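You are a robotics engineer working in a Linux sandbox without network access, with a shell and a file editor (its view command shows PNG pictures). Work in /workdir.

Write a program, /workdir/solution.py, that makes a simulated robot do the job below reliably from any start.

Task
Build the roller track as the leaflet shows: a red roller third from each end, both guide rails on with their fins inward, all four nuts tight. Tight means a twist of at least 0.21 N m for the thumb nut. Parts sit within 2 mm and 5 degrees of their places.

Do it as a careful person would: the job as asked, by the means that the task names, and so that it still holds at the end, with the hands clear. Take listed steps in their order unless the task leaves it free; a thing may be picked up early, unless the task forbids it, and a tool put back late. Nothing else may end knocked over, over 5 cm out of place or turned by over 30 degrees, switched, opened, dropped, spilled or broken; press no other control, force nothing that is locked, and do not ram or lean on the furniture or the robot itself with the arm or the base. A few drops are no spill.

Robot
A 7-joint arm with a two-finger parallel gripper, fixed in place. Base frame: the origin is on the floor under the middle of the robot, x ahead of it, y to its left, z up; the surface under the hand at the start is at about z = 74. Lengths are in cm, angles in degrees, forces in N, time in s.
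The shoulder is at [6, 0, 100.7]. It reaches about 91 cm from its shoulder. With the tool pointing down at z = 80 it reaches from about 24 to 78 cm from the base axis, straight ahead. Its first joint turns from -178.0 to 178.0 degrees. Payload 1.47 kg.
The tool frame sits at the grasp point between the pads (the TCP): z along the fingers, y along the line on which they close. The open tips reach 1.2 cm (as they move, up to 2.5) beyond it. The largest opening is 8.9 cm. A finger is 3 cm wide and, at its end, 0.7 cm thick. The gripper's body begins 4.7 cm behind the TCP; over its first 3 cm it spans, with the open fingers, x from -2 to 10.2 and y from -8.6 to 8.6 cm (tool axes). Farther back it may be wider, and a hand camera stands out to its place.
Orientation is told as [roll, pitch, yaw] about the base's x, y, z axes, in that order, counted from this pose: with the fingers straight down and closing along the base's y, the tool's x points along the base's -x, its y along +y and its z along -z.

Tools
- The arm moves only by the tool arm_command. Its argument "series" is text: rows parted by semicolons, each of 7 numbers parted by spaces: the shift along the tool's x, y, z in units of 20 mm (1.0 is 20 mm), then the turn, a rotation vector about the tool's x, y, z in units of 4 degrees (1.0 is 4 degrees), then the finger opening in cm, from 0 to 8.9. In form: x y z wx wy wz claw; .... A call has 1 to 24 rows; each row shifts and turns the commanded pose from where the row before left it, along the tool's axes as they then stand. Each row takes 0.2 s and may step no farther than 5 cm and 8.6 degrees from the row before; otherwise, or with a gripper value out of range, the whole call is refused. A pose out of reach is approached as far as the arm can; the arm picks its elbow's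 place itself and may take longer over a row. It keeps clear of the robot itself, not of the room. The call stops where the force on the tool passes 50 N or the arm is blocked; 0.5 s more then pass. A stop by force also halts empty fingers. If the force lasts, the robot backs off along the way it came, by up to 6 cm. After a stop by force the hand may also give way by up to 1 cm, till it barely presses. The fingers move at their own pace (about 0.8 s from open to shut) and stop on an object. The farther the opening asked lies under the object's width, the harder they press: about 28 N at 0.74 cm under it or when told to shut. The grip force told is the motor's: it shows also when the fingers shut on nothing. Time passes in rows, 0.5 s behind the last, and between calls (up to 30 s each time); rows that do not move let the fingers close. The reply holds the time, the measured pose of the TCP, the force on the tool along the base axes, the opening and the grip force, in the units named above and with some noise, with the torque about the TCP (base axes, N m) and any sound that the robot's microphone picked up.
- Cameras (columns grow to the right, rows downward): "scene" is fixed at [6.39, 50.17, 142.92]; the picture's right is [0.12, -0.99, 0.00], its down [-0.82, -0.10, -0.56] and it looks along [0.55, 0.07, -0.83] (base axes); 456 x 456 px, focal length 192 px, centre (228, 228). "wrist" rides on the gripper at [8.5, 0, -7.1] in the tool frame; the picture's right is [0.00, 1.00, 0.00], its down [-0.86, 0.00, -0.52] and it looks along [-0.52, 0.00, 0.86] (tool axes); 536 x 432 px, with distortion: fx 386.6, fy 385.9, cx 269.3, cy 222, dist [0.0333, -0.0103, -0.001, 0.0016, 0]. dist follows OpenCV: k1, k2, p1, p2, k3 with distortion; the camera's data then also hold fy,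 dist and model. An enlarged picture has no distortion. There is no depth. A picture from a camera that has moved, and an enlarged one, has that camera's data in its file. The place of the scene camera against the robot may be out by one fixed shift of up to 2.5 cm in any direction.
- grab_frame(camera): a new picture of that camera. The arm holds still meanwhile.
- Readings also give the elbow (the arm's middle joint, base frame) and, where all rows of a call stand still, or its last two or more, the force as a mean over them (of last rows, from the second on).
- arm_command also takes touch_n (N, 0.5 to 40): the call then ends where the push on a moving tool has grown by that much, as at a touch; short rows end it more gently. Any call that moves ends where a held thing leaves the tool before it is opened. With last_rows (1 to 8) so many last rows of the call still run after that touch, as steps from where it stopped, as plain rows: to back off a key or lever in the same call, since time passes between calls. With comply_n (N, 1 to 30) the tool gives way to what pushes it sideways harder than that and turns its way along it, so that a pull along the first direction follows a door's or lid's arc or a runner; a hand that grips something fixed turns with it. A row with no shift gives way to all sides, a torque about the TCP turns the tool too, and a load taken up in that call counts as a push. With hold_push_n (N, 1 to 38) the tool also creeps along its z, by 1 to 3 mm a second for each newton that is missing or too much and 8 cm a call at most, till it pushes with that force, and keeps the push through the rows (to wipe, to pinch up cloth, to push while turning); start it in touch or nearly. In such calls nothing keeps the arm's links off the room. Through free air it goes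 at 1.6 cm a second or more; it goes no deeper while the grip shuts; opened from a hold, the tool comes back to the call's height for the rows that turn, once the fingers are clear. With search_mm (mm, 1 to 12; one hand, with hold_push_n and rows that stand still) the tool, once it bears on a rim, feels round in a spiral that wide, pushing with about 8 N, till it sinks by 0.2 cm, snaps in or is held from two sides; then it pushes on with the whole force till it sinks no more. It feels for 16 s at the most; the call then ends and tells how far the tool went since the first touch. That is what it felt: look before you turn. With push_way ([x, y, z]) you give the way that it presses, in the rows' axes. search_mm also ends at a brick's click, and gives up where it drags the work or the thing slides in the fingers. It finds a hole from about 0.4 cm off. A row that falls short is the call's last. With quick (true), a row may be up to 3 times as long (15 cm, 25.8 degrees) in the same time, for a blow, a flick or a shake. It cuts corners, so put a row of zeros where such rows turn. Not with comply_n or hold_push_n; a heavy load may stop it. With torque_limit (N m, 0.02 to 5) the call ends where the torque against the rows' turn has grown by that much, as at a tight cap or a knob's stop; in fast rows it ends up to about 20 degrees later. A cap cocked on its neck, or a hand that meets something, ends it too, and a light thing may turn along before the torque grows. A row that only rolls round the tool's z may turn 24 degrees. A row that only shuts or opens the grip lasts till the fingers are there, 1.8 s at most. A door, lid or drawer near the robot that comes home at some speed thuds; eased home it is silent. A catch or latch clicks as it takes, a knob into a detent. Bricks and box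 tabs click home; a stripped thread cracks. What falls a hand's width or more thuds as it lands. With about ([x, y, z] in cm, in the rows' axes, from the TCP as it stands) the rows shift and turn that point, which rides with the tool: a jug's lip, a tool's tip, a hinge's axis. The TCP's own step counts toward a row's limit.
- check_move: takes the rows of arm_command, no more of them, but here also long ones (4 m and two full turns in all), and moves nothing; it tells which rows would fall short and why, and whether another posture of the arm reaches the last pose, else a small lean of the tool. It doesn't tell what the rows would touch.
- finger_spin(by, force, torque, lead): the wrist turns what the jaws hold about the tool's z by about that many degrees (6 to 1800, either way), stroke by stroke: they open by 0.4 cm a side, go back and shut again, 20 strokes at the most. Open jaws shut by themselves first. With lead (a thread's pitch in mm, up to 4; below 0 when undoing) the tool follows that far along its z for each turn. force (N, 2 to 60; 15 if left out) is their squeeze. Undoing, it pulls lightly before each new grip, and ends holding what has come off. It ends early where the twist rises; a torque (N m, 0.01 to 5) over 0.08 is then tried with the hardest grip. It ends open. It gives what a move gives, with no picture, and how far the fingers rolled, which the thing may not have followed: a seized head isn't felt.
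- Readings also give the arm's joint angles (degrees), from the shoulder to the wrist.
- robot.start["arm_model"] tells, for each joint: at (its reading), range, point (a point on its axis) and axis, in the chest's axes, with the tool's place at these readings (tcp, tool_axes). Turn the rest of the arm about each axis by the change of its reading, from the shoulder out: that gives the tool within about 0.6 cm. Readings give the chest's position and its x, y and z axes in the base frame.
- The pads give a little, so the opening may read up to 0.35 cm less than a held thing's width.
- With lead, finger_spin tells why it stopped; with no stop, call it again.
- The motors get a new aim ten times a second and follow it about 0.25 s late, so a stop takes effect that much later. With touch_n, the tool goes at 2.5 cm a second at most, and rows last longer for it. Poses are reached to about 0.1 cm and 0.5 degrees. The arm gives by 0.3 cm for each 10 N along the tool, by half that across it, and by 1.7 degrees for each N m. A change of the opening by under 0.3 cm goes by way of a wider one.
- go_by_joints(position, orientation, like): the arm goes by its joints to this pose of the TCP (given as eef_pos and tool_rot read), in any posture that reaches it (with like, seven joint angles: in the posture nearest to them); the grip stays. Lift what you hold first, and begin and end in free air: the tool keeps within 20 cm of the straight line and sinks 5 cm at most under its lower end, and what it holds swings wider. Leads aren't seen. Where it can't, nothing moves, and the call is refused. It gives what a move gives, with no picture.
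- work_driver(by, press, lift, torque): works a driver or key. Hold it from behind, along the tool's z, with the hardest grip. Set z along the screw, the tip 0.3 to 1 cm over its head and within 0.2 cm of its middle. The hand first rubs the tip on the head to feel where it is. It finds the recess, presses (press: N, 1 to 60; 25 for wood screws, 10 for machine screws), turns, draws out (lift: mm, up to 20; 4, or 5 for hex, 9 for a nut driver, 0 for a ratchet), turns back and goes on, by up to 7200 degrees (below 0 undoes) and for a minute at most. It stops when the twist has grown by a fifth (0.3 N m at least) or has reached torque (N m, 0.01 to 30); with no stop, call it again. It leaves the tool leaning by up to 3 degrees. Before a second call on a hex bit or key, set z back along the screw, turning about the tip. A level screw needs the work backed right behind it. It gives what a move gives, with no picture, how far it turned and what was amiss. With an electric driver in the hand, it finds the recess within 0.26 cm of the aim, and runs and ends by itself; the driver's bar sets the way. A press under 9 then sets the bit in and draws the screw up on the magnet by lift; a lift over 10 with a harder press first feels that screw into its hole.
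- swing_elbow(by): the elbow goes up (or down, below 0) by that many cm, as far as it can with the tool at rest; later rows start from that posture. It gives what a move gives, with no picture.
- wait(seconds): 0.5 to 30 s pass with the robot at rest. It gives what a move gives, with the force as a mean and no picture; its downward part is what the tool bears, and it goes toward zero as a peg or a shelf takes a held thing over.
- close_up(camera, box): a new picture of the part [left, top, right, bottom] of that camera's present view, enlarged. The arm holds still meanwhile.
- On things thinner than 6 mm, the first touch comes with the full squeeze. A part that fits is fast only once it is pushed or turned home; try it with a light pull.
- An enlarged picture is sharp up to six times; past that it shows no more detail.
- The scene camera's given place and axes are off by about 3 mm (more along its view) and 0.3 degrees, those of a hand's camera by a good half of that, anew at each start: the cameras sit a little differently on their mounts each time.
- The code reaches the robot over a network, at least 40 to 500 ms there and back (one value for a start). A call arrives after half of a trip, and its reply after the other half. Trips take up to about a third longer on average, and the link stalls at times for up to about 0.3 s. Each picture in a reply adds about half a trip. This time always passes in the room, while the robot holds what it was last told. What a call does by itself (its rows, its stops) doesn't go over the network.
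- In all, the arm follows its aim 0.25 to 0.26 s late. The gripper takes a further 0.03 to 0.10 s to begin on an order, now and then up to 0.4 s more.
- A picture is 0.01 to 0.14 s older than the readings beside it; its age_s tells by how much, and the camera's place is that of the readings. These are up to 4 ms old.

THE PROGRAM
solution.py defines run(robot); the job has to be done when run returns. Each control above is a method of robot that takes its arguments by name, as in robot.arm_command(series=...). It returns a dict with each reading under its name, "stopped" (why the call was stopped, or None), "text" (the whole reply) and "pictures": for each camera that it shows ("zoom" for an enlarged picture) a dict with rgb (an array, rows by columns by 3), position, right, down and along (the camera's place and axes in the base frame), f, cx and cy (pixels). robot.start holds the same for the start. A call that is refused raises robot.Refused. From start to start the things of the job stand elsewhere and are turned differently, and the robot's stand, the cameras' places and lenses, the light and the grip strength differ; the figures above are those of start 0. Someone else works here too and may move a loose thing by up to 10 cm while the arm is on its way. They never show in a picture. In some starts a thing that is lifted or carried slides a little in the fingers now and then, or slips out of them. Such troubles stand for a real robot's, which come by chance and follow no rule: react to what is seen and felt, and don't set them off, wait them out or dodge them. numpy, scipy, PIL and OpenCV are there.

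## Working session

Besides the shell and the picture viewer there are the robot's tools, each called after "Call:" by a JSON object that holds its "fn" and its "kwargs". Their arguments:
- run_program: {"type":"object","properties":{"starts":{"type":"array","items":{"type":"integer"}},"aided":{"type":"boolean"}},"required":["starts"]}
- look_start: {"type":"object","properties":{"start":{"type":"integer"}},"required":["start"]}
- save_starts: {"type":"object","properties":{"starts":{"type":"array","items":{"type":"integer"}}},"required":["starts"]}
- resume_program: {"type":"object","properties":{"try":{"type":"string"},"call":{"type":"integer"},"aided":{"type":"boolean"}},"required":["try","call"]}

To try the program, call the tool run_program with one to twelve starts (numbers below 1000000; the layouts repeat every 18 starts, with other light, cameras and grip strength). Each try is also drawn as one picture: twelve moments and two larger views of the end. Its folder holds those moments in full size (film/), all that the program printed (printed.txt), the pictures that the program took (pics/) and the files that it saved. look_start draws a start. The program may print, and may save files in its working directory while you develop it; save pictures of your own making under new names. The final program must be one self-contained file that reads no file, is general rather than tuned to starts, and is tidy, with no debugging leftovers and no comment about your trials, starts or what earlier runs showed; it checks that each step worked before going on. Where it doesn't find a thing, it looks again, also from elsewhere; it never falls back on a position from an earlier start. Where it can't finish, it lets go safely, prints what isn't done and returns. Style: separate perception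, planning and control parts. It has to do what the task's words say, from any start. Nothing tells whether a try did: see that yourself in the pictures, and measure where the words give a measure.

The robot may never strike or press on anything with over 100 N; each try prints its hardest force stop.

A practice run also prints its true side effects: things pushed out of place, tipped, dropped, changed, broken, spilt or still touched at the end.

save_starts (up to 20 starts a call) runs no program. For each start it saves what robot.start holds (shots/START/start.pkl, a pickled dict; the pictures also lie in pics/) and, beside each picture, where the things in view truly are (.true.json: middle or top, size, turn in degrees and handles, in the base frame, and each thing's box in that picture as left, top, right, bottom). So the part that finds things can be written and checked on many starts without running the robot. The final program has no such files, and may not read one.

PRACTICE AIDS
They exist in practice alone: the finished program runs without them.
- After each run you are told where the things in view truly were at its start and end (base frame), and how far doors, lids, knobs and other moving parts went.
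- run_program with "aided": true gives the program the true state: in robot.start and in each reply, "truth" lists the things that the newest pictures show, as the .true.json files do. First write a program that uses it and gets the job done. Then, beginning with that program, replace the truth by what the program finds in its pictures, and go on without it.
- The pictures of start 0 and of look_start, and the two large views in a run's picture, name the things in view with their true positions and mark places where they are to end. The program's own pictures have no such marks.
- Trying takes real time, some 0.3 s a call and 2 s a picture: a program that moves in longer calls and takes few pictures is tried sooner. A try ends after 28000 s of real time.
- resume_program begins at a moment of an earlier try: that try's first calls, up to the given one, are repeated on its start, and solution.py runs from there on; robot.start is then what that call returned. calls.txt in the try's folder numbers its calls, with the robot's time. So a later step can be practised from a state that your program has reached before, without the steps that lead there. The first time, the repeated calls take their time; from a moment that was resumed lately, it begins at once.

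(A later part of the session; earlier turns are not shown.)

```bash
cd /workdir/dev; cat src/p3_plan.py
```

```text
# =============================================================================
# Planning
# =============================================================================

SHOULDER = np.array([6.0, 0.0, 100.7])
WRIST_BACK, WRIST_ASIDE = 24.7, 7.6        # from the TCP to the wrist's middle joint
UPPER_ARM, FOREARM, FOREARM_KINK = 29.8, 35.1, 12.75
SAFE_HEIGHT = 10.5                 # of the TCP above the bench, at which the fingers clear all the work
CLUTTER_HEIGHT = 2.4               # of rests and loose parts
LEANS = range(-20, 61, 5)          # of the hand at the bench; beyond these the camera or the wrist would touch
MOST_TWIST = 135                   # of the hand against the arm

FLOOR_GAP = 0.25                   # fingertips above what lies under them
FIN_GRIP_X = 8.0                   # near enough to the rail's end for the camera to see the hole
MOST_REPEATS = 3                   # of a grasp that does not work
RIGHTING_LEANS = (48, 41, 34)      # of the hand that lets go of a fallen rail, which then tips onto its plate

Grasp = namedtuple("Grasp", "tool opening cost release", defaults=[None])
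Grasp.__doc__ = "How to take a part; `release` is the hand's lean to put it down with, if it cannot go on to its place."
Drag = namedtuple("Drag", "tool shift")


def places(frame):
    """The places to fill, stage by stage, in the leaflet's order."""
    def slots(kind, indices):
        return [Place(kind, frame @ flat_pose(SLOT_X[i], 0, SEAT_Z, 90), f"{kind.name} in slot {i + 1}")
                for i in indices]

    sides = {"near": -1, "far": 1}
    black = sorted(set(range(len(SLOT_X))) - set(RED_SLOTS), key=lambda i: abs(SLOT_X[i]))
    rails = [Place(RAIL, frame @ flat_pose(0, side * STUD_Y, FRAME_TOP, 90 + 90 * side), f"{name} guide rail")
             for name, side in sides.items()]
    nuts = [Place(NUT, frame @ pose((end * STUD_X, side * STUD_Y, FRAME_TOP + RAIL_THICKNESS)), f"{name} {hand} nut")
            for name, side in sides.items() for hand, end in (("left", -1), ("right", 1))]
    return [slots(RED_ROLLER, RED_SLOTS), slots(BLACK_ROLLER, black), rails, nuts]


# ---- What the arm can do -----------------------------------------------------

def hand_rotation(camera_heading, lean=0.0):
    """The hand with its camera on the side of that heading, and its fingers leaning out towards it."""
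    return turn("z", camera_heading + 180) @ turn("y", lean) @ HAND_DOWN


def bearing(point):
    return heading(point[:2] - SHOULDER[:2])


def lean_of(tool):
    return 180 - tilt(tool)


def twist(tool):
    """How far the camera's side of the hand is turned from pointing away from the robot."""
    return wrap(heading(tool[:3, 0]) - bearing(tool[:3, 3]))


def strain(tool):
    """A cost for the arm's posture: high with the wrist straight, infinite out of reach or with the wrist too low."""
    along = tool[:3, 2]
    wrist = tool[:3, 3] - WRIST_BACK * along - SHOULDER
    aside = wrist - along * (wrist @ along)
    wrist = wrist - WRIST_ASIDE * aside / np.linalg.norm(aside)
    stretch = np.linalg.norm(wrist)
    hanging = lean_of(tool) > 52 and abs(twist(tool)) < 28 and tool[2, 3] < BENCH_Z + SAFE_HEIGHT
    if not 14 < stretch < 63.3 or abs(twist(tool)) > MOST_TWIST or hanging:
        return np.inf
    droop = np.degrees(np.arccos((FOREARM ** 2 + stretch ** 2 - UPPER_ARM ** 2) / (2 * FOREARM * stretch))
                       - np.arcsin(wrist[2] / stretch)) + FOREARM_KINK
    forearm = turn("z", heading(wrist)) @ turn("y", droop)[:, 0]
    bend = np.degrees(np.arccos(np.clip(forearm @ along, -1, 1)))
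    sagging = max(0, lean_of(tool) - 45) * max(0, 65 - abs(twist(tool)))
    return max(0, 20 - bend) / 20 + (twist(tool) / 180) ** 2 + sagging / 400


def upright_posture(azimuth):
    return [azimuth, -20, 0, 120, 0, 50, 0]


def filled_box(solid, step):
    low, high = solid.min(axis=0), solid.max(axis=0)
    return box(*(np.linspace(a, b, int(np.ceil((b - a) / step)) + 1) for a, b in zip(low, high)))


@lru_cache(maxsize=None)
def hand_points(gap):
    """Points that fill the fingers, and points that fill the rest of the hand with its camera."""
    half = max(5.5, 4.15 + gap / 2)
    body = [box((-2, 2), span(half), (-4.7, -8)), box((-2, 10.2), (-5, 5), (-4.7, -12)),
            box((-4.5, 4.5), (-6, 6), (-8, -26))]
    return (np.vstack([filled_box(solid, 0.5) for solid in finger_solids(gap)]),
            np.vstack([filled_box(solid, 2.0) for solid in body]))


def room(points, blocks):
    """The least distance between the points and the blocks."""
    middle = points.mean(axis=0)
    radius = np.linalg.norm(points - middle, axis=1).max()
    return min([block.distance(points).min() for block in blocks if block.distance(middle) < radius + 3], default=3.0)


def hand_room(tool, gap, blocks):
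    fingers, body = (apply(tool, points) for points in hand_points(gap))
    return min(room(fingers, blocks), room(body, blocks) - 0.8)


def turning(start, goal):
    """How far the hand turns round the upright between two poses, by the way that does not wind up the wrist."""
    return twist(goal) - twist(start) + bearing(goal[:3, 3]) - bearing(start[:3, 3])


def route(start, goal, gap, scene):
    """Poses that lead to the goal above the work, clear of the leaflet, and without winding up the wrist."""
    safe = scene.bench + SAFE_HEIGHT
    first, last = (raised(end, max(0, safe - end[2, 3])) for end in (start, goal))
    shares = np.linspace(0, 1, 9)[1:-1]
    clearances = [hand_room(between(first, last, share), gap, scene.board()) for share in shares]
    ends = min(hand_room(end, gap, scene.board()) for end in (first, last))
    if abs(turning(start, goal)) < 150 and min(clearances) > min(ends - 0.2, 1.5):
        return [first, last, goal]
    above = np.r_[scene.frame[:2, 3], max(first[2, 3], last[2, 3])]
    return [first, pose(above, hand_rotation(bearing(above) + (twist(start) + twist(goal)) / 2)), last, goal]


def level_path(start, goal, corners):
    """Poses, a short step apart, that lead by way of the corners from one pose to above the other."""
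    spots = np.array([start[:3, 3], *corners, goal[:3, 3]])
    runs = np.cumsum(np.r_[0, np.linalg.norm(np.diff(spots[:, :2], axis=0), axis=1) + 1e-6])
    spin = turning(start, goal)
    unturned = swung(goal, -spin)
    angle = abs(spin) + np.linalg.norm(rotation_vector(start[:3, :3].T @ unturned[:3, :3]))
    return [pose([np.interp(share * runs[-1], runs, spots[:, axis]) for axis in (0, 1)] + [start[2, 3]],
                 swung(between(start, unturned, share), share * spin)[:3, :3])
            for share in np.linspace(0, 1, int(max(runs[-1] / 2, angle / 5)) + 2)]


def carrying_route(start, goal, kind, held, scene):
    """Poses that take a part to above the goal, low over what lies under it, and a nut round the rollers."""
    corners = apply(scene.frame, box((-19, 19), (-11.5, 11.5), (0,)))
    detours = [[], [scene.frame[:3, 3]], [apply(scene.frame, (0, -9, 0))]]
    if kind is NUT:
        detours += [[corner] for corner in corners] + list(permutations(corners, 2))
    load = apply(held, filled_box(np.vstack(kind.solids + kind.covers), 1.0))

    def board_room(tool):
        tool = raised(tool, 3)
        return min(hand_room(tool, kind.width, scene.board()), room(apply(tool, load), scene.board()))

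    def cost(path):
        exposure = sum(scene.over_frame(tool[:3, 3]) for tool in path) if kind is NUT else 0
        return len(path) + 3 * exposure + 1000 * max(0, needed - min(map(board_room, path[1::2])))

    needed = min(1.7, board_room(start), board_room(goal)) - 0.4
    path = min((level_path(start, goal, detour) for detour in detours), key=cost)
    fingers = [filled_box(solid, 1.0) for solid in finger_solids(kind.width)]
    points = np.vstack([load, *fingers, hand_points(kind.width)[1]])
    blocks, lifts = scene.work(), []
    for tool in path:
        placed = apply(tool, points)
        placed = placed[placed[:, 2] < placed[:, 2].min() + 6]
        tops = np.max([block.top_near(placed, 1.5) for block in blocks], axis=0).clip(scene.bench + CLUTTER_HEIGHT)
        lifts.append(np.max(tops + kind.headroom - placed[:, 2]))
    path = [raised(tool, max(lifts[max(0, index - 1):index + 2])) for index, tool in enumerate(path)]
    return path[:1] + path


# ---- Where to look from ------------------------------------------------------

def camera_aimed_at(point, distance, rotation, mount):
    """The tool pose that puts the point in the middle of the picture."""
    return pose(point - rotation @ apply(mount, (0, 0, distance)), rotation)


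def survey_pose(azimuth, radius=47, lean=38):
    return pose(SHOULDER + turn("z", azimuth) @ (radius, 0, 12), hand_rotation(azimuth, lean))


def viewpoint(point, distance, mount, scene, lean=22, swing=0):
    """A pose that shows the point from about that distance, lean and side, as the arm and the leaflet allow."""
    def cost(option):
        tool, other_lean = option
        return strain(tool) + abs(other_lean - lean) / 60 + max(0, 2 - hand_room(tool, OPEN, scene.board()))

    options = [(camera_aimed_at(point, distance, hand_rotation(bearing(point) + swing, other), mount), other)
               for other in range(-8, 65, 6)]
    return min(options, key=cost)[0]


def side_viewpoints(part, mount, scene):
    """Two poses that show a part closely from sides as far apart as the arm and the leaflet allow."""
    middle, distance = apply(part.pose, part.kind.centre), 0.7 * part.kind.viewing_distance
    blocks, tools = scene.obstacles(), []
    for side in (-1, 1):
        options = (camera_aimed_at(middle, distance, hand_rotation(bearing(middle) + side * swing, lean), mount)
                   for lean, swing in product((0, 20, 40, 55), (80, 55, 30)))
        tools += [tool for tool in options if strain(tool) < np.inf and hand_room(tool, OPEN, blocks) > 1][:1]
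    return tools


def margin_viewpoints(frame, mount):
    """Poses that show the bench behind the frame and in front of it."""
    return [camera_aimed_at(apply(frame, (0, y, 0)), 38, hand_rotation(heading(frame[:3, 1]), lean), mount)
            for y, lean in ((12, 30), (-8, 15))]


def frame_viewpoints(frame, mount):
    """Poses that show the frame from sides far enough apart to tell the error of the camera's mount."""
    ahead = heading(frame[:3, 1])
    return [camera_aimed_at(apply(frame, (x, y, FRAME_TOP)), distance, hand_rotation(ahead + swing, lean), mount)
            for x, y, swing, lean, distance in ((0, 3, 0, 25, 32), (0, 3, 80, 0, 28), (-11, 3, 0, 0, 18),
                                                (11, 3, 0, 0, 18), (0, 3, -80, 0, 28))]


def inspection_viewpoints(frame, mount):
    """Poses that show what lies on the frame: from above, from both ends and from behind."""
    ahead = heading(frame[:3, 1])
    return [camera_aimed_at(apply(frame, (x, y, FRAME_TOP)), distance, hand_rotation(ahead + swing, lean), mount)
            for x, y, swing, lean, distance in ((0, -1.5, 0, 25, 36), (-2, 0, 80, 0, 34), (0, -3, 0, -8, 27),
                                                (2, 0, -80, 0, 34))]


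def lookouts(frame):
    """Poses that show the bench round the frame: first the likely places, then nearer and wider ones."""
    middle = bearing(frame[:3, 3])
    return ([survey_pose(middle + swing) for swing in (0, 34, -34)]
            + [survey_pose(middle + swing, 42, 5) for swing in (-40, 0, 40)]
            + [survey_pose(middle + swing, 58, 30) for swing in (45, 15, -15, -45)])


def overview(frame, mount):
    """A pose that shows all the places."""
    return camera_aimed_at(apply(frame, (0, -1.5, FRAME_TOP)), 36, hand_rotation(heading(frame[:3, 1]), 25), mount)


def mismatch(part, place):
    """How far the part would have to be turned round the upright."""
    return abs(wrap(heading(part.pose[:3, 0]) - heading(place.pose[:3, 0])))


def tries_at(part, tools):
    """Those of the tool poses that were at this part."""
    return [tool for tool in tools if part.kind.blocks(part.pose)[0].distance((tool @ PADS)[:3, 3]) < 2]


def choose_part(place, scene, failed):
    """A part that lies on the work, or else one that suits the place, is surely seen and has given no trouble."""
    def cost(part):
        if part.kind is NUT:
            effort = spacing(part.pose, place.pose)
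        elif part.kind is RAIL:
            effort = mismatch(part, place) / 6 + 60 * (tilt(part.pose) > 35) - 25 * (part.pose[2, 3] - scene.bench)
        else:
            ends = apply(inverse(scene.frame), [part.pose[:3, 3], place.pose[:3, 3]])[:, 0]
            effort = spacing(part.pose, scene.frame) + 30 * (ends.prod() < 0)
        effort -= 100 * scene.over_frame(part.pose[:3, 3])
        return effort + (40 if part.kind is RAIL else 100) * (1 - part.sureness) + 20 * len(tries_at(part, failed))

    return min(scene.loose(place.kind), key=cost, default=None)


# ---- How to take hold --------------------------------------------------------

def above_floor(tool, gap, floor):
    """The pose, raised if need be till its fingers end at the height `floor`."""
    return raised(tool, max(0, floor - apply(tool, finger_corners(gap))[:, 2].min()))


def finger_corners(gap):
    return np.vstack(finger_solids(gap))


def at_tip(point, rotation, x=0.0):
    """The tool pose that brings the end of the shut fingers, `x` off their middle, to the point."""
    return pose(point - rotation @ (x, 0, TIP), rotation)


def along_part(part, end):
    """The hand upright over the part, with its camera towards that end."""
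    return part.pose[:3, :3] @ hand_rotation(90 - 90 * end)


def roller_grasps(part, scene):
    lying = raised(part.pose, max(0, scene.bench + ROLLER_RADIUS - part.pose[2, 3]))
    shifts, depths = (0, 1.5, -1.5, 3, -3), (0.6, 0.3, 0.15)
    for end, shift, lean, opening, depth in product((1, -1), shifts, (0, 15, 30), (2.4, 1.9), depths):
        rotation = along_part(part, end) @ turn("y", lean)
        tool = at_tip(apply(lying, (end * shift, 0, -depth)), rotation)
        cost = abs(shift) / 2 + lean / 10 + (2.4 - opening) + 5 * (0.6 - depth)
        yield Grasp(above_floor(tool, opening, scene.bench + 0.15), opening, cost)


def rail_grasps(part, scene):
    return chain(fin_grasps(part) if tilt(part.pose) < 60 else (), plate_grasps(part) if tilt(part.pose) > 35 else ())


def fin_grasps(part):
    for end, lean, play in product((1, -1), (0, 6, -6, 12, -12, 18, -18), (0.6, 0.3)):
        opening = FIN_THICKNESS + 2 * play + round(1.6 * abs(np.sin(np.radians(lean))), 1)
        spot = apply(part.pose, (end * FIN_GRIP_X, FIN_Y, RAIL_THICKNESS + FLOOR_GAP))
        tool = at_tip(spot, along_part(part, end) @ turn("x", lean))
        yield Grasp(above_floor(tool, opening, spot[2]), opening, abs(lean) / 6 + 0.6 - play)


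def plate_grasps(part):
    """A rail that has fallen over is taken by the upper edge of its plate; on the fin's side only its ends are bare."""
    up = np.sign(part.pose[2, 1])
    edge, runs = (RAIL_FRONT, (-13.4, 13.4)) if up > 0 else (RAIL_BACK, (0, -6, 6, -13.4, 13.4))
    for run, end, lean, play in product(runs, (1, -1), range(-42, 43, 6), (0.5, 0.3)):
        rotation = part.pose[:3, :3] @ turn("x", -90 * up) @ hand_rotation(90 - 90 * end) @ turn("x", lean)
        tool = at_tip(apply(part.pose, (run, edge - up * 0.65, RAIL_THICKNESS / 2)) + 0.65 * rotation[:, 2], rotation)
        opening = RAIL_THICKNESS + 2 * play + round(1.3 * abs(np.sin(np.radians(lean))), 1)
        cost = 6 + abs(run) / 10 + (lean / 20) ** 2 + (lean_of(tool) / 25) ** 2 + 0.5 - play
        yield Grasp(above_floor(tool, opening, RAIL.underside(part.pose) + FLOOR_GAP), opening, cost, RIGHTING_LEANS[0])


@lru_cache(maxsize=None)
def nut_pinch(*states):
    """Where in the tool's axes to have a nut's head, and how far inside the pads that is.

    The states are pairs of the hand's lean and the nut's slant, at which the fingers must clear what the nut rests on.
    """
    xs, depths = np.linspace(-FINGER_HALF_WIDTH, FINGER_HALF_WIDTH, 61), []
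    for lean, slant in states:
        gap = FLOOR_GAP if slant == lean == 0 else 0.16
        height = -NUT.underside(NUT.centred(np.zeros(3), turn("y", slant))) - gap
        corner = (FINGER_HALF_WIDTH + np.sign(lean) * xs) * abs(np.sin(np.radians(lean)))
        depths.append((height - corner) / np.cos(np.radians(lean)))
    depths = np.min(depths, axis=0)
    holds = np.minimum(depths, FINGER_HALF_WIDTH - np.abs(xs))
    best = np.argmax(holds - 0.01 * np.abs(xs))
    return np.array([xs[best], 0, TIP - depths[best]]), holds[best]


def nut_moves(slant, sense):
    """Leans at which to take and to release a nut, with the slant that this leaves and a cost.

    Leaning the hand farther out turns the nut towards upright if `sense` is 1, and away from it if that is -1.  An
    upside-down nut goes on its edge first.  A nut that is let go nearly upright or on edge falls the rest of the way.
    """
    for lean, (goal, slack) in product(LEANS, ((0, 20), (90, 10), (180, 0))):
        release = int(np.clip(lean + sense * (slant - goal), LEANS[0], LEANS[-1]))
        left = slant - sense * (release - lean)
        if goal < slant + 45 and abs(left - goal) <= slack:
            yield lean, release, left, 3 + goal / 6 + (abs(lean) + abs(release)) / 16 + abs(left - goal) / 8


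def nut_grasps(part, scene):
    """Only an upright nut goes straight to its stud.

    One inside the frame may be tilted or upside down, so it is best pinched along the rollers, and put down first.
    """
    middle, slant = apply(part.pose, NUT_HEAD), int(round(tilt(part.pose)))
    if slant % 180:
        ways = [(heading(part.pose[:3, 2]), 1), (heading(part.pose[:3, 2]) + 180, -1)]
    else:
        ways = [(bearing(middle) + swing, -1) for swing in range(-120, 121, 10)]
    for way, sense in ways:
        for lean, release, left, cost in nut_moves(slant, sense):
            head, hold = nut_pinch((lean, slant), (release, left))
            rotation = hand_rotation(way, lean)
            if slant == lean == 0 and scene.between_walls(middle):
                cost, release = 2.5 * abs(rotation[:, 1] @ scene.frame[:3, 0]), 0
            elif slant == lean == 0:
                cost, release = 0, None
            for play in (0.55, 0.3) * int(hold > 0.1):
                yield Grasp(pose(middle - rotation @ head, rotation), 2 * (NUT_RADIUS + play),
                            cost + (0.55 - play) + 4 * max(0, 0.5 - hold), release)


GRASPS = {RED_ROLLER: roller_grasps, BLACK_ROLLER: roller_grasps, RAIL: rail_grasps, NUT: nut_grasps}


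def hover(tool, scene):
    return raised(tool, max(6.0, scene.bench + SAFE_HEIGHT - tool[2, 3]))


def working_strain(tool, scene):
    """The strain of a pose at the work, and of coming down to it."""
    return strain(tool) + strain(hover(tool, scene))


def bench_room(tool, gap, bare, scene):
    """The room on the bench round the part of the fingers that is as low as loose things are."""
    fingers = apply(tool, hand_points(gap)[0])
    return bare(fingers[fingers[:, 2] < max(scene.bench + 2, fingers[:, 2].min() + 0.1)]).min()


def choose_grasp(part, scene, blocks, bare=None, failed=(), wary=False, least=0.1):
    """The easiest grasp with room for the hand, unlike the failed ones.

    `bare` tells the room on the bench.  It can be misled by marks and shadows, so it rules a grasp out only if `wary`.
    """
    best = Grasp(None, None, np.inf)
    for grasp in sorted(GRASPS[part.kind](part, scene), key=lambda grasp: grasp.cost):
        if grasp.cost >= best.cost:
            break
        repeats = sum((grasp.tool[:3, 1] @ tool[:3, 1]) ** 2 for tool in failed if spacing(tool, grasp.tool) < 1.2)
        cost = grasp.cost + working_strain(grasp.tool, scene) + 2 * repeats
        if cost >= best.cost or repeats > MOST_REPEATS - 0.5:
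            continue
        space = seen = hand_room(grasp.tool, grasp.opening, blocks)
        if bare is not None and space >= least:
            seen = min(space, bench_room(grasp.tool, grasp.opening, bare, scene))
        cost += 3 * max(0, 0.7 - seen)
        if cost < best.cost and (seen if wary else space) >= least:
            best = grasp._replace(cost=cost)
    return best if best.tool is not None else None


def pressing_poses(part):
    """Upright poses in which the shut fingers rest on the part: on an upright rail, behind its fin or beyond it."""
    if part.kind is RAIL and tilt(part.pose) > 35:
        top = max(box((0,), (RAIL_BACK, RAIL_FRONT), (0, RAIL_THICKNESS)), key=part.pose[2, :3].dot)
        spots = [top + (x, 0, 0) for x in (0, -4, 4)]
    elif part.kind is RAIL:
        spots = [(x, y, RAIL_THICKNESS) for x, y in ((0, -0.68), (-13.2, 0.3), (13.2, 0.3), (-13.2, 0.9), (13.2, 0.9))]
    else:
        spots = [(0, 0, NUT_HEIGHT if part.kind is NUT else ROLLER_RADIUS)]
    for spot, swing in product(spots, range(0, 360, 180 if part.kind is RAIL else 45)):
        yield at_tip(apply(part.pose, spot), hand_rotation(heading(part.pose[:3, 0]) + swing))


def drag_shifts(part, scene):
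    """Slides to try, and the room that they must give the fingers; a nut on the frame's floor has one way out."""
    spot = apply(inverse(scene.frame), part.pose[:3, 3])
    if part.kind is NUT and scene.between_walls(part.pose[:3, 3]) and spot[2] < SEAT_Z:
        return [scene.frame[:3, :3] @ (np.sign(spot[0]) * (FRAME_HALF_LENGTH - 0.9) - spot[0], -spot[1], 0)], 0.2
    return [turn("z", heading(part.pose[:3, 0]) + swing) @ (length, 0, 0) for length, swing
            in product((1, 1.5, 2, 3, 4, 6, 8, 11), (90, -90, 45, -45, 135, -135, 0, 180))], 0.6


def choose_drag(part, scene, failed, earlier, bare=None):
    """The shortest slide under the fingertips that takes the part to where it can be grasped, unlike earlier ones."""
    blocks = scene.obstacles(but=part)
    body = filled_box(part.kind.solids[0], 0.7)
    spine = np.linspace(*part.kind.ends[[0, -1]], 12)

    def leeway(step):
        placement = shifted(part.pose, step)
        seen = np.inf if bare is None else bare(apply(placement, spine)).min() - part.kind.half_size[1] / 2
        return min(0.35, room(apply(placement, body), blocks), seen)

    tools = [tool for tool in pressing_poses(part)
             if working_strain(tool, scene) < np.inf and hand_room(tool, 0, blocks) > 0.05]
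    tools.sort(key=lambda tool: sum(spacing(tool, other) < 1.5 for other in earlier))
    shifts, least = drag_shifts(part, scene)
    for shift in shifts:
        length = round(np.linalg.norm(shift), 1)
        steps = [shift * share for share in np.linspace(0, 1, int(length) + 2)]
        moved = part._replace(pose=shifted(part.pose, shift))
        if length < len(earlier) or min(map(leeway, steps)) < leeway(steps[0]) - 0.05 \
                or not choose_grasp(moved, scene, blocks, bare, failed, wary=True, least=least):
            continue
        for tool in tools:
            if all(hand_room(stop, 0, blocks) > 0.05 and strain(stop) < np.inf
                   for stop in (shifted(tool, step) for step in steps)):
                return Drag(tool, shift)
    return None if bare is None else choose_drag(part, scene, failed, earlier)


def brushing_shift(rail, failed):
    """The slide that takes off what lies on a rail: away from its fin first, then to and fro."""
    return turn("z", heading(rail.pose[:3, 0]) + 90 + 180 * len(tries_at(rail, failed))) @ (3.5, 0, 0)


def in_upright_reach(spot, scene):
    beyond = spot + turn("z", bearing(spot)) @ (1.0, 0, 0)
    return strain(hover(at_tip(beyond, hand_rotation(bearing(spot))), scene)) < np.inf


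def easier(part, placement, grasp, scene, blocks):
    """Whether a nut that is put down at the pose can then be taken more easily than now by this grasp."""
    spot, slant = np.r_[apply(placement, NUT_HEAD)[:2], scene.bench], 90 * round(tilt(placement) / 90)
    if slant == 0 and (tilt(part.pose) > 20 or in_upright_reach(spot, scene)):
        return True
    settled = NUT.resting(spot, turn("z", heading(placement[:3, 2])) @ turn("y", slant))
    following = choose_grasp(part._replace(pose=settled), scene, blocks, least=0.8)
    return following is not None and following.cost < min(grasp.cost - 2, slant / 6 if slant else np.inf)


def choose_resting_place(part, grasp, scene, bare):
    """The pose in which to put a nut down beside the frame, so that the next grasp is an easier one."""
    blocks, held, options = scene.obstacles(but=part), inverse(grasp.tool) @ part.pose, []
    for x, y in product(range(-24, 25, 3), (-13.5, -12, 12, 13.5, 15, 17, 19, 21)):
        spot = apply(scene.frame, (x, y, 0))
        space = min(bare(spot[None])[0], room(spot[None] + (0, 0, 0.5), blocks) + 1.5)
        drawback = max(0, 4.5 - space) + (y < 0) + 3 * (not in_upright_reach(spot, scene))
        for swing in range(-120, 121, 15) if space > 2.6 else ():
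            placement = NUT.resting(spot, hand_rotation(bearing(spot) + swing, grasp.release) @ held[:3, :3])
            tool = placement @ inverse(held)
            cost = drawback + working_strain(tool, scene) + spacing(tool, grasp.tool) / 20
            options.append((cost, placement, tool))
    for cost, placement, tool in sorted(options, key=lambda option: option[0]):
        if cost < np.inf and hand_room(tool, grasp.opening, blocks) > 1 \
                and bench_room(tool, grasp.opening, bare, scene) > 0.7 \
                and easier(part, placement, grasp, scene, blocks):
            return placement
    return None


def choose_righting_place(part, grasp, scene):
    """The pose in which to stand a fallen rail on the rollers, leaning towards upright, and the way it will tip."""
    up, blocks = np.sign(part.pose[2, 1]), scene.obstacles(but=part)
    held = squared_up(FALLEN_RAIL, inverse(grasp.tool) @ part.pose)

    def option(yaw, y, lean):
        along = (scene.frame @ flat_pose(0, 0, 0, yaw))[:3, :3]
        placement = RAIL.resting(apply(scene.frame, (0, y, FRAME_TOP)), along @ turn("x", up * (90 - lean)))
        tool = placement @ inverse(held)
        cost = working_strain(tool, scene) + abs(turning(grasp.tool, tool)) / 90 + abs(y) / 4 + up * lean / 10
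        free = hand_room(raised(tool, 0.15), grasp.opening, blocks) > 0.1
        return cost if free else np.inf, placement, up * along[:, 1]

    options = (option(*choice) for choice in product((0, 180), (0, -2, 2, -3.5, 3.5), RIGHTING_LEANS))
    cost, placement, way = min(options, key=lambda result: result[0])
    return (placement, way) if cost < np.inf else None


# ---- How to put down ---------------------------------------------------------

def on_stud(part, place):
    """Whether a nut lies level on the place's stud; with the stud in its hole, it looks alike either way up."""
    return part.kind is NUT and abs(part.pose[2, 2]) > 0.94 and spacing(part.pose, place.pose) < 0.4


def placing_pose(place, held, tool):
    """The tool pose that brings a part, held at `held` in the tool's axes, to the place."""
    if place.kind is NUT:
        rotation = hand_rotation(bearing(place.pose[:3, 3]))
        return pose(place.pose[:3, 3] - rotation @ held[:3, 3], rotation)
    yaws = (0, 180) if place.kind in ROLLERS else (0,)
    options = [place.pose @ flat_pose(0, 0, 0, yaw) @ inverse(held) for yaw in yaws]
    return min(options, key=lambda option: abs(twist(option)) + 0.01 * abs(twist(option) - twist(tool)))
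```

```bash
cd /workdir/dev; cat src/p5_job.py
```

```text
# =============================================================================
# The job
# =============================================================================

ATTEMPTS = 8                       # for each place
TIGHT = 0.21                       # N m
TORQUES = (0.3, 0.3, 0.3, 0.3, 0.26, 0.23)     # asked for, spell by spell; the last ones suit a weak grip


class Job:
    """Fills the places one by one, checking each step by sight or touch."""

    def __init__(self, robot):
        self.arm = Arm(robot)
        self.scene, self.stages = None, []
        self.load = None           # the part in the hand, where it was taken from
        self.held = None           # its pose in the tool's axes
        self.failed = []           # tool poses of grasps that did not work
        self.drags = []            # tool poses at which parts were to be dragged
        self.troubled = False      # whether something may have fallen onto the frame

    def build(self):
        self.locate_frame()
        self.survey()
        for stage in self.stages:
            for _ in range(3):
                while self.vacancies(stage):
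                    self.fill(self.vacancies(stage))
                self.review(stage)
                if not self.vacancies(stage):
                    break
            else:
                raise Setback("parts do not stay in their places")
        self.review(self.all_places())

    def all_places(self):
        return [place for stage in self.stages for place in stage]

    def vacancies(self, among):
        return [place for place in among if not self.scene.has(place)]

    def unseen(self, kind):
        """Whether fewer loose parts of the kind are known than are needed; one may then lie on another."""
        return len(self.scene.loose(kind)) < sum(place.kind is kind for place in self.vacancies(self.all_places()))

    def fill(self, vacant):
        """Fills the first of these places; a rail goes to the side that it suits."""
        place = vacant[0]
        for attempt in range(ATTEMPTS):
            try:
                REC.note('=====', place.name, attempt)  #DEV
                if attempt:
                    self.raise_elbow()
                    self.take_in(self.look_at(place))
                self.fetch(place)
                if place.kind is RAIL:
                    place = min(vacant, key=lambda side: mismatch(self.load, side))
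                if place.kind is NUT:
                    self.seat_nut(place)
                else:
                    self.seat(place)
                self.confirm(place)
                return
            except Setback as setback:
                print(f"{place.name}: {setback}")
                REC.note('SETBACK', str(setback))  #DEV
                self.troubled = True
                self.clear_hand()
        raise Setback(f"gave up on the {place.name}")

    # ---- Moving and looking

    def go(self, goal, opening):
        """Tells whether the empty hand got to the goal."""
        return self.arm.move(*route(self.arm.aim, goal, self.arm.gap, self.scene), opening=opening, rest=2)

    def travel(self, goal, opening):
        if not self.go(goal, opening):
            raise Setback("the hand did not get where it was sent")

    def raise_elbow(self):
        """Brings the elbow back up if it has wandered to one side, or the forearm back if it has rolled over."""
        if abs(self.arm.joints[2]) > 40 or abs(self.arm.joints[4]) > 100:
            above = overview(self.scene.frame, self.arm.mount)
            self.arm.move(*route(self.arm.aim, above, self.arm.gap, self.scene))
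            self.arm.swing(above)

    def look(self, goal=None):
        if goal is not None:
            self.travel(goal, OPEN)
        view = self.arm.look()
        view.screens = self.scene.screens()
        return view

    def look_at(self, thing):
        kind = thing.kind
        return self.look(viewpoint(apply(thing.pose, kind.centre), kind.viewing_distance, self.arm.mount, self.scene))

    def look_round(self, thing):
        return [self.look(tool) for tool in side_viewpoints(thing, self.arm.mount, self.scene)]

    def take_in(self, view):
        """Updates the scene with what the view shows of the parts that are still needed."""
        self.scene.update(view, dict.fromkeys(place.kind for place in self.vacancies(self.all_places())))

    def locate_frame(self):
        """Sweeps the bench till the frame is in view, then measures it and the camera's mount from several sides."""
        arm, start = self.arm, bearing(self.arm.tool[:3, 3])
        for azimuth in sorted(range(-90, 121, 30), key=lambda azimuth: abs(azimuth - start)):
            arm.swing(survey_pose(azimuth))
            arm.wait()
            frame = find_frame(arm.look())
            if frame is None:
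                continue
            self.scene, views = Scene(frame), []
            for tool in frame_viewpoints(frame, arm.mount):
                self.go(tool, OPEN)
                views.append(arm.look())
            frame, correction, fit = measure_frame(views, frame)
            REC.note('frame', frame[:3, 3], heading(frame[:, 0]), correction[:3, 3], rotation_vector(correction[:3, :3]), fit.support)  #DEV
            if fit.support > 0.82:
                self.scene, self.stages, arm.correction = Scene(frame), places(frame), correction
                _pk.dump((frame, correction), open('cal.pkl', 'wb'))  #DEV
                return
        raise Setback("the frame is not to be seen")

    def survey(self):
        frame = self.scene.frame
        views = [self.look(tool) for tool in lookouts(frame)[:3]]
        self.scene.tint, self.scene.leaflet = bench_tint(views, frame), find_leaflet(views, frame)
        if self.scene.leaflet is None and self.go(survey_pose(bearing(frame[:3, 3]), lean=50), OPEN):
            self.scene.leaflet = find_leaflet([self.look()] + views, frame)
        for view in views:
            view.screens = self.scene.screens()
            self.take_in(view)
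        REC.note('leaflet', None if self.scene.leaflet is None else self.scene.leaflet[:3, 3], [(p.kind.name, p.pose[:3, 3].round(1).tolist(), round(float(p.sureness), 2)) for p in self.scene.parts])  #DEV

    def review(self, among):
        """Looks these places over, and counts as vacant those whose part is not seen there."""
        view = self.look(overview(self.scene.frame, self.arm.mount))
        for place in among:
            if not self.in_place(place, view):
                self.scene.vacate(place)

    def in_place(self, place, view):
        """Whether the view, or failing that further ones with it, show the part in place; a rail takes two at least."""
        if place.kind is not RAIL and seen_in_place(place, [view]):
            return True
        views = [view, self.look_at(place)]
        return seen_in_place(place, views) or seen_in_place(place, views + self.look_round(place))

    def find(self, place):
        """A loose part for the place with a fresh close view of it, or None."""
        elsewhere = iter(lookouts(self.scene.frame) + [overview(self.scene.frame, self.arm.mount)])
        for _ in range(40):
            hint = choose_part(place, self.scene, self.failed + self.drags)
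            if hint is None:
                lookout = next(elsewhere, None)
                if lookout is None:
                    break
                if self.go(lookout, OPEN):
                    self.take_in(self.look())
                continue
            self.scene.forget(hint)
            view, known = self.look_at(hint), list(self.scene.parts)
            self.take_in(view)
            fresh = [part for part in self.scene.loose(place.kind) if not any(part is old for old in known)]
            REC.note('hint', hint.pose[:3, 3], float(hint.sureness), [(p.pose[:3, 3].round(1).tolist(), round(float(p.sureness), 2)) for p in fresh])  #DEV
            part = min(fresh, key=lambda part: spacing(part.pose, hint.pose), default=None)
            if part is not None and spacing(part.pose, hint.pose) < 1.5:
                if part.sureness > 0.55:
                    return part, view
                self.scene.forget(part)
        return None

    def find_fallen(self, kind):
        """A roller or a nut that lies on the frame with a view of it, or None."""
        views = [self.look() for tool in inspection_viewpoints(self.scene.frame, self.arm.mount) if self.go(tool, OPEN)]
        if len(views) < 3:
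            return None
        part = fallen_nut(views, self.scene) if kind is NUT else fallen_roller(kind, views, self.scene)
        self.troubled = part is not None
        if part is None:
            return None
        for other in self.scene.loose(kind):
            if self.scene.over_frame(other.pose[:3, 3]):
                self.scene.forget(other)
        return part, views[0] if self.scene.over_frame(part.pose[:3, 3]) else self.look_at(part)

    def sight(self, place):
        """The next part for the place, or None if it has just been moved, and a view of it.

        A roller that lies on the frame is in the way and comes first; a nut there is hard to see and comes last.
        """
        kind = place.kind
        found = self.find_fallen(kind) if kind in ROLLERS and self.troubled else None
        if found is not None:
            return found
        found = self.find(place)
        if found is not None:
            return self.measure(*found), found[1]
        found = self.find_fallen(kind) if kind is NUT else None
        if found is None:
            raise Setback(f"no loose {kind.name} is to be seen")
        return found

    def measure(self, part, view):
        """The part as further views show it, from more sides if it lies oddly; None if it is no longer there."""
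        grasp, views = self.plan_grasp(part, view), [view]
        if grasp is not None:
            views.append(self.look(hover(grasp.tool, self.scene)))
        placement, plain = refit(part, views, self.scene.bench)
        if not plain:
            views += self.look_round(part)
            placement, _ = refit(part, views, self.scene.bench, [placement])
        part = self.scene.replace(part, placement)
        if still_there(part, views[-1]):
            return part
        REC.note('moved')  #DEV
        self.scene.forget(part)
        self.take_in(views[-1])
        return None

    # ---- Taking hold

    def fetch(self, place):
        """Ends with a part for the place in the hand, or with a nut that already sits on the place's stud."""
        for _ in range(9):
            self.raise_elbow()
            part, view = self.sight(place)
            if part is None:
                continue
            if on_stud(part, place):
                return self.scene.forget(part)
            grasp = self.plan_grasp(part, view)
            if grasp is None:
                self.drag(part, view)
            elif grasp.release is None:
                return self.pick(part, grasp)
            elif part.kind is NUT:
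                self.reposition(part, grasp, view)
            else:
                self.right_rail(part, grasp)
        raise Setback("could not get hold of the part")

    def bench_round(self, part, view):
        return free_bench(view, part, self.scene) if part.kind.underside(part.pose) < self.scene.bench + 0.3 else None

    def plan_grasp(self, part, view):
        """After a grasp that did not work, the next needs visible room, or else the part is dragged first."""
        wary = len(tries_at(part, self.failed)) > len(tries_at(part, self.drags))
        blocks, bare = self.scene.obstacles(but=part), self.bench_round(part, view)
        return choose_grasp(part, self.scene, blocks, bare, self.failed, wary)

    def pick(self, part, grasp):
        arm = self.arm
        REC.note('grasp', grasp.tool[:3, 3], 'tw', twist(grasp.tool), 'lean', lean_of(grasp.tool), grasp.opening, grasp.cost, grasp.release)  #DEV
        self.failed.append(grasp.tool)
        self.travel(hover(grasp.tool, self.scene), grasp.opening)
        arm.settle(raised(grasp.tool, 2.0), tolerance=0.07 if part.kind is NUT else 0.12)
        touched = arm.lower(arm.tool[2, 3] - grasp.tool[2, 3], 4, step=0.4)
        if touched and arm.tool[2, 3] - grasp.tool[2, 3] > part.kind.shortfall:
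            if part.kind is RAIL and (self.unseen(RAIL) or len(tries_at(part, self.failed)) > 1):
                arm.slide(brushing_shift(part, self.failed), 6)
            raise Setback("the fingers met something on the way down")
        arm.grip(0)
        if not arm.holds(part.kind):
            raise Setback("the fingers did not close on the part")
        self.scene.forget(part)
        self.held = squared_up(part.kind, inverse(arm.tool) @ part.pose)
        self.load = part._replace(pose=arm.tool @ self.held)
        self.failed.pop()

    def check_load(self):
        """Notes where to look for the load if it is no longer between the fingers."""
        if self.load is not None and not self.arm.holds(self.load.kind):
            kind, last = self.load.kind, self.arm.tool @ self.held
            self.load = None
            spot = np.r_[apply(last, kind.centre)[:2], self.scene.bench]
            self.scene.parts.append(Part(kind, kind.resting(spot, turn("z", heading(last[:3, 0]))), 1.0))
            raise Setback("the part slipped out of the fingers")

    def drag(self, part, view):
        """Slides a part that lies too close to something out into the open."""
        arm = self.arm
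        drag = choose_drag(part, self.scene, self.failed, tries_at(part, self.drags), self.bench_round(part, view))
        self.drags.append(part.pose if drag is None else drag.tool)
        if drag is None:
            raise Setback("there is no room for the fingers")
        REC.note('drag', drag.tool[:3, 3], drag.shift)  #DEV
        self.travel(hover(drag.tool, self.scene), 0)
        arm.settle(raised(drag.tool, 2.0), tolerance=0.1)
        if arm.lower(2.4, 3, step=0.2) and arm.tool[2, 3] - drag.tool[2, 3] < 0.3:
            arm.slide(drag.shift, 6)
            self.scene.replace(part, shifted(part.pose, drag.shift))
        arm.move(hover(arm.aim, self.scene), step=1.5)

    def reposition(self, part, grasp, view):
        """Puts a nut that lies badly down again: in the open, nearer, or turned towards upright."""
        views = chain([view], (self.look(tool) for tool in margin_viewpoints(self.scene.frame, self.arm.mount)))
        for view in views:
            placement = choose_resting_place(part, grasp, self.scene, free_bench(view, part, self.scene))
            if placement is not None:
                self.pick(part, grasp)
                return self.put_down(placement @ inverse(part.pose) @ grasp.tool @ self.held)
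        self.failed += MOST_REPEATS * [grasp.tool]
        raise Setback("there is no free spot for the nut")

    def right_rail(self, part, grasp):
        """Stands a rail that has fallen over on the rollers, and tips it onto its plate."""
        choice = choose_righting_place(part, grasp, self.scene)
        if choice is None:
            self.failed.append(grasp.tool)
            raise Setback("there is no room to turn the rail over")
        placement, way = choice
        self.scene.forget(part)
        self.pick(part._replace(kind=FALLEN_RAIL), grasp)
        self.put_down(placement, 2.5 * way)
        self.scene.parts.append(Part(RAIL, pose(placement[:3, 3], turn("z", heading(placement[:3, 0]))), 1.0))

    # ---- Putting down

    def carry(self, goal):
        """Takes the load to above the tool pose `goal`."""
        arm = self.arm
        path = carrying_route(arm.aim, goal, self.load.kind, self.held, self.scene)
        REC.hook(self, path)  #DEV
        arrived = arm.move(*path, step=2.1, rest=2)
        self.check_load()
        if not arrived:
            raise Setback("the part did not get where it was sent")

    def approach(self, place, height, points, tolerance):
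        """Brings the load that high over the place, by where the camera shows it in the fingers."""
        arm = self.arm
        self.carry(placing_pose(place, self.held, arm.tool))
        held = fit_held(place.kind, arm.look(), self.held)
        if held is None:
            arm.wait()
            self.check_load()
            raise Setback("the part is not where it should be in the fingers")
        self.held = held
        goal = raised(placing_pose(place, held, arm.tool), height)
        if spacing(goal, arm.aim) > 0.5:
            self.carry(goal)
        arm.settle(goal, apply(held, points), tolerance)
        self.check_load()
        REC.note('miss', apply(inverse(place.pose), apply(arm.tool @ held, points)))  #DEV

    def height_over(self, place):
        return (self.arm.tool @ self.held)[2, 3] - place.pose[2, 3]

    def let_go(self, retreat=None):
        arm = self.arm
        arm.grip(self.load.kind.width + 2 * self.load.kind.leeway)
        self.load = None
        if retreat is not None:
            arm.move(shifted(arm.aim, retreat), step=0.4, touch_n=8)
        arm.move(hover(arm.aim, self.scene), step=1.5)

    def put_down(self, placement, retreat=None):
        """Leaves the load lying loose at that pose; the open fingers may first retreat by a shift."""
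        arm, tool = self.arm, placement @ inverse(self.held)
        self.carry(tool)
        arm.settle(raised(tool, 1.2), tolerance=0.15)
        arm.lower(1.7, 3)
        self.check_load()
        self.scene.parts.append(self.load._replace(pose=placement))
        self.let_go(retreat)

    def press_home(self, place, slack):
        """Lowers the load, a little harder each time that it catches on an edge; tells whether it went home."""
        for push in (4, 7, 7):
            self.arm.lower(self.height_over(place) + 0.3, push)
            self.check_load()
            REC.note('height', self.height_over(place), apply(inverse(place.pose), apply(self.arm.tool @ self.held, place.kind.ends))[[0, -1]])  #DEV
            if self.height_over(place) < slack:
                return True
        return False

    def seat(self, place):
        """Puts a roller into its slots, or a rail over its studs."""
        if place.kind is RAIL:
            height, points, tolerance, slack = 1.9, box(span(STUD_X), (0,), (0,)), 0.07, 0.45
        else:
            height, points, tolerance, slack = 1.4, place.kind.ends, 0.08, 0.35
        for _ in range(3):
            self.approach(place, height, points, tolerance)
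            if self.press_home(place, slack):
                return self.let_go()
        raise Setback("the part does not go home")

    def seat_nut(self, place):
        """Sets the nut on its stud, unless it is there already, and screws it down."""
        arm = self.arm
        if self.load is None:
            tool = at_tip(apply(place.pose, (0, 0, ON_STUD + FLOOR_GAP)), hand_rotation(bearing(place.pose[:3, 3])))
            self.travel(hover(tool, self.scene), NUT.width + 1.4)
            arm.settle(raised(tool, 2.0), tolerance=0.07)
            if arm.lower(2.0, 3, step=0.3):
                raise Setback("the fingers met something on the way down")
        else:
            self.start_nut(place)
        self.tighten(place)

    def start_nut(self, place):
        """Turns the nut onto its stud till a light pull shows that the thread has caught, and lets go of it."""
        arm = self.arm
        for _ in range(4):
            self.approach(place, 1.3, [(0, 0, 0)], 0.05)
            touched = arm.lower(self.height_over(place) - 0.2, 3, step=0.1)
            self.check_load()
            REC.note('height', self.height_over(place), apply(inverse(place.pose), (arm.tool @ self.held)[:3, 3]))  #DEV
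            if touched:
                arm.wring(self.held, -130, 3)
                caught = arm.tug()
                self.check_load()
                REC.note('caught', caught, self.height_over(place), apply(inverse(place.pose), (arm.tool @ self.held)[:3, 3]))  #DEV
                if caught:
                    self.load = None
                    arm.grip(NUT.width + 1.2)
                    return self.centre_on(place)
        raise Setback("the nut does not go onto its stud")

    def centre_on(self, place):
        """Brings the open fingers in line with the stud, and the wrist back to the middle of its range."""
        tool, wound = self.arm.tool, self.arm.joints[6]
        spot, way = (*place.pose[:2, 3], tool[2, 3]), heading(tool[:3, 0])
        self.arm.move(*(pose(spot, hand_rotation(way + share * wound)) for share in (0, 0.5, 1)))

    def tighten(self, place):
        """Turns the nut till the twist rises, then feels whether it is down on the rail."""
        arm, borne = self.arm, 0
        for torque in TORQUES:
            reached, trouble = arm.screw(torque), arm.stopped
            borne = max(borne, reached)
            if borne >= TIGHT + 0.02 or (trouble and not reached):
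                break
            self.centre_on(place)
        arm.move(raised(arm.aim, 2.5), step=1.0)
        self.centre_on(place)
        if borne < TIGHT:
            raise Setback(f"the nut did not get tight: {trouble or 'it goes on turning'}")
        top = at_tip(apply(place.pose, (0, 0, NUT_HEIGHT)), arm.aim[:3, :3])
        arm.move(raised(top, 1.5), step=1.0)
        arm.grip(0)
        touched = arm.lower(2.0, 3)
        excess = arm.tool[2, 3] - top[2, 3]
        REC.note('nut top', excess, touched)  #DEV
        arm.move(hover(arm.aim, self.scene), step=1.5)
        if not touched or excess > 0.25:
            raise Setback("the nut is not down on the rail")

    def confirm(self, place):
        self.arm.grip(OPEN)
        if not self.in_place(place, self.look()):
            raise Setback("the part is not seen in its place")
        self.scene.filled.append(place)

    def clear_hand(self):
        """Puts back what the hand holds, and lifts the hand clear of the work."""
        arm = self.arm
        if self.load is not None:
            try:
                self.put_down(self.load.pose)
            except Setback as setback:
                print(f"{setback} while it was being put back")
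        if self.load is not None:
            arm.lower(arm.tool[2, 3] - self.scene.bench, 3, step=0.4)
            self.let_go()
        if self.scene is not None and arm.tool[2, 3] < self.scene.bench + SAFE_HEIGHT - 0.5:
            if arm.opening == 0:
                arm.grip(min(OPEN, arm.gap + 0.6))
            arm.move(hover(arm.aim, self.scene), step=1.5)

    def report(self):
        if not self.stages:
            return "Not done: nothing has been built."
        left = [place.name for place in self.vacancies(self.all_places())]
        return f"Not done: {', '.join(left)}." if left else "The roller track is built."


def run(robot):
    job = Job(robot)
    for step in (job.build, job.clear_hand):
        try:
            step()
        except Setback as setback:
            print(f"Stopped: {setback}")
    print(job.report())
```

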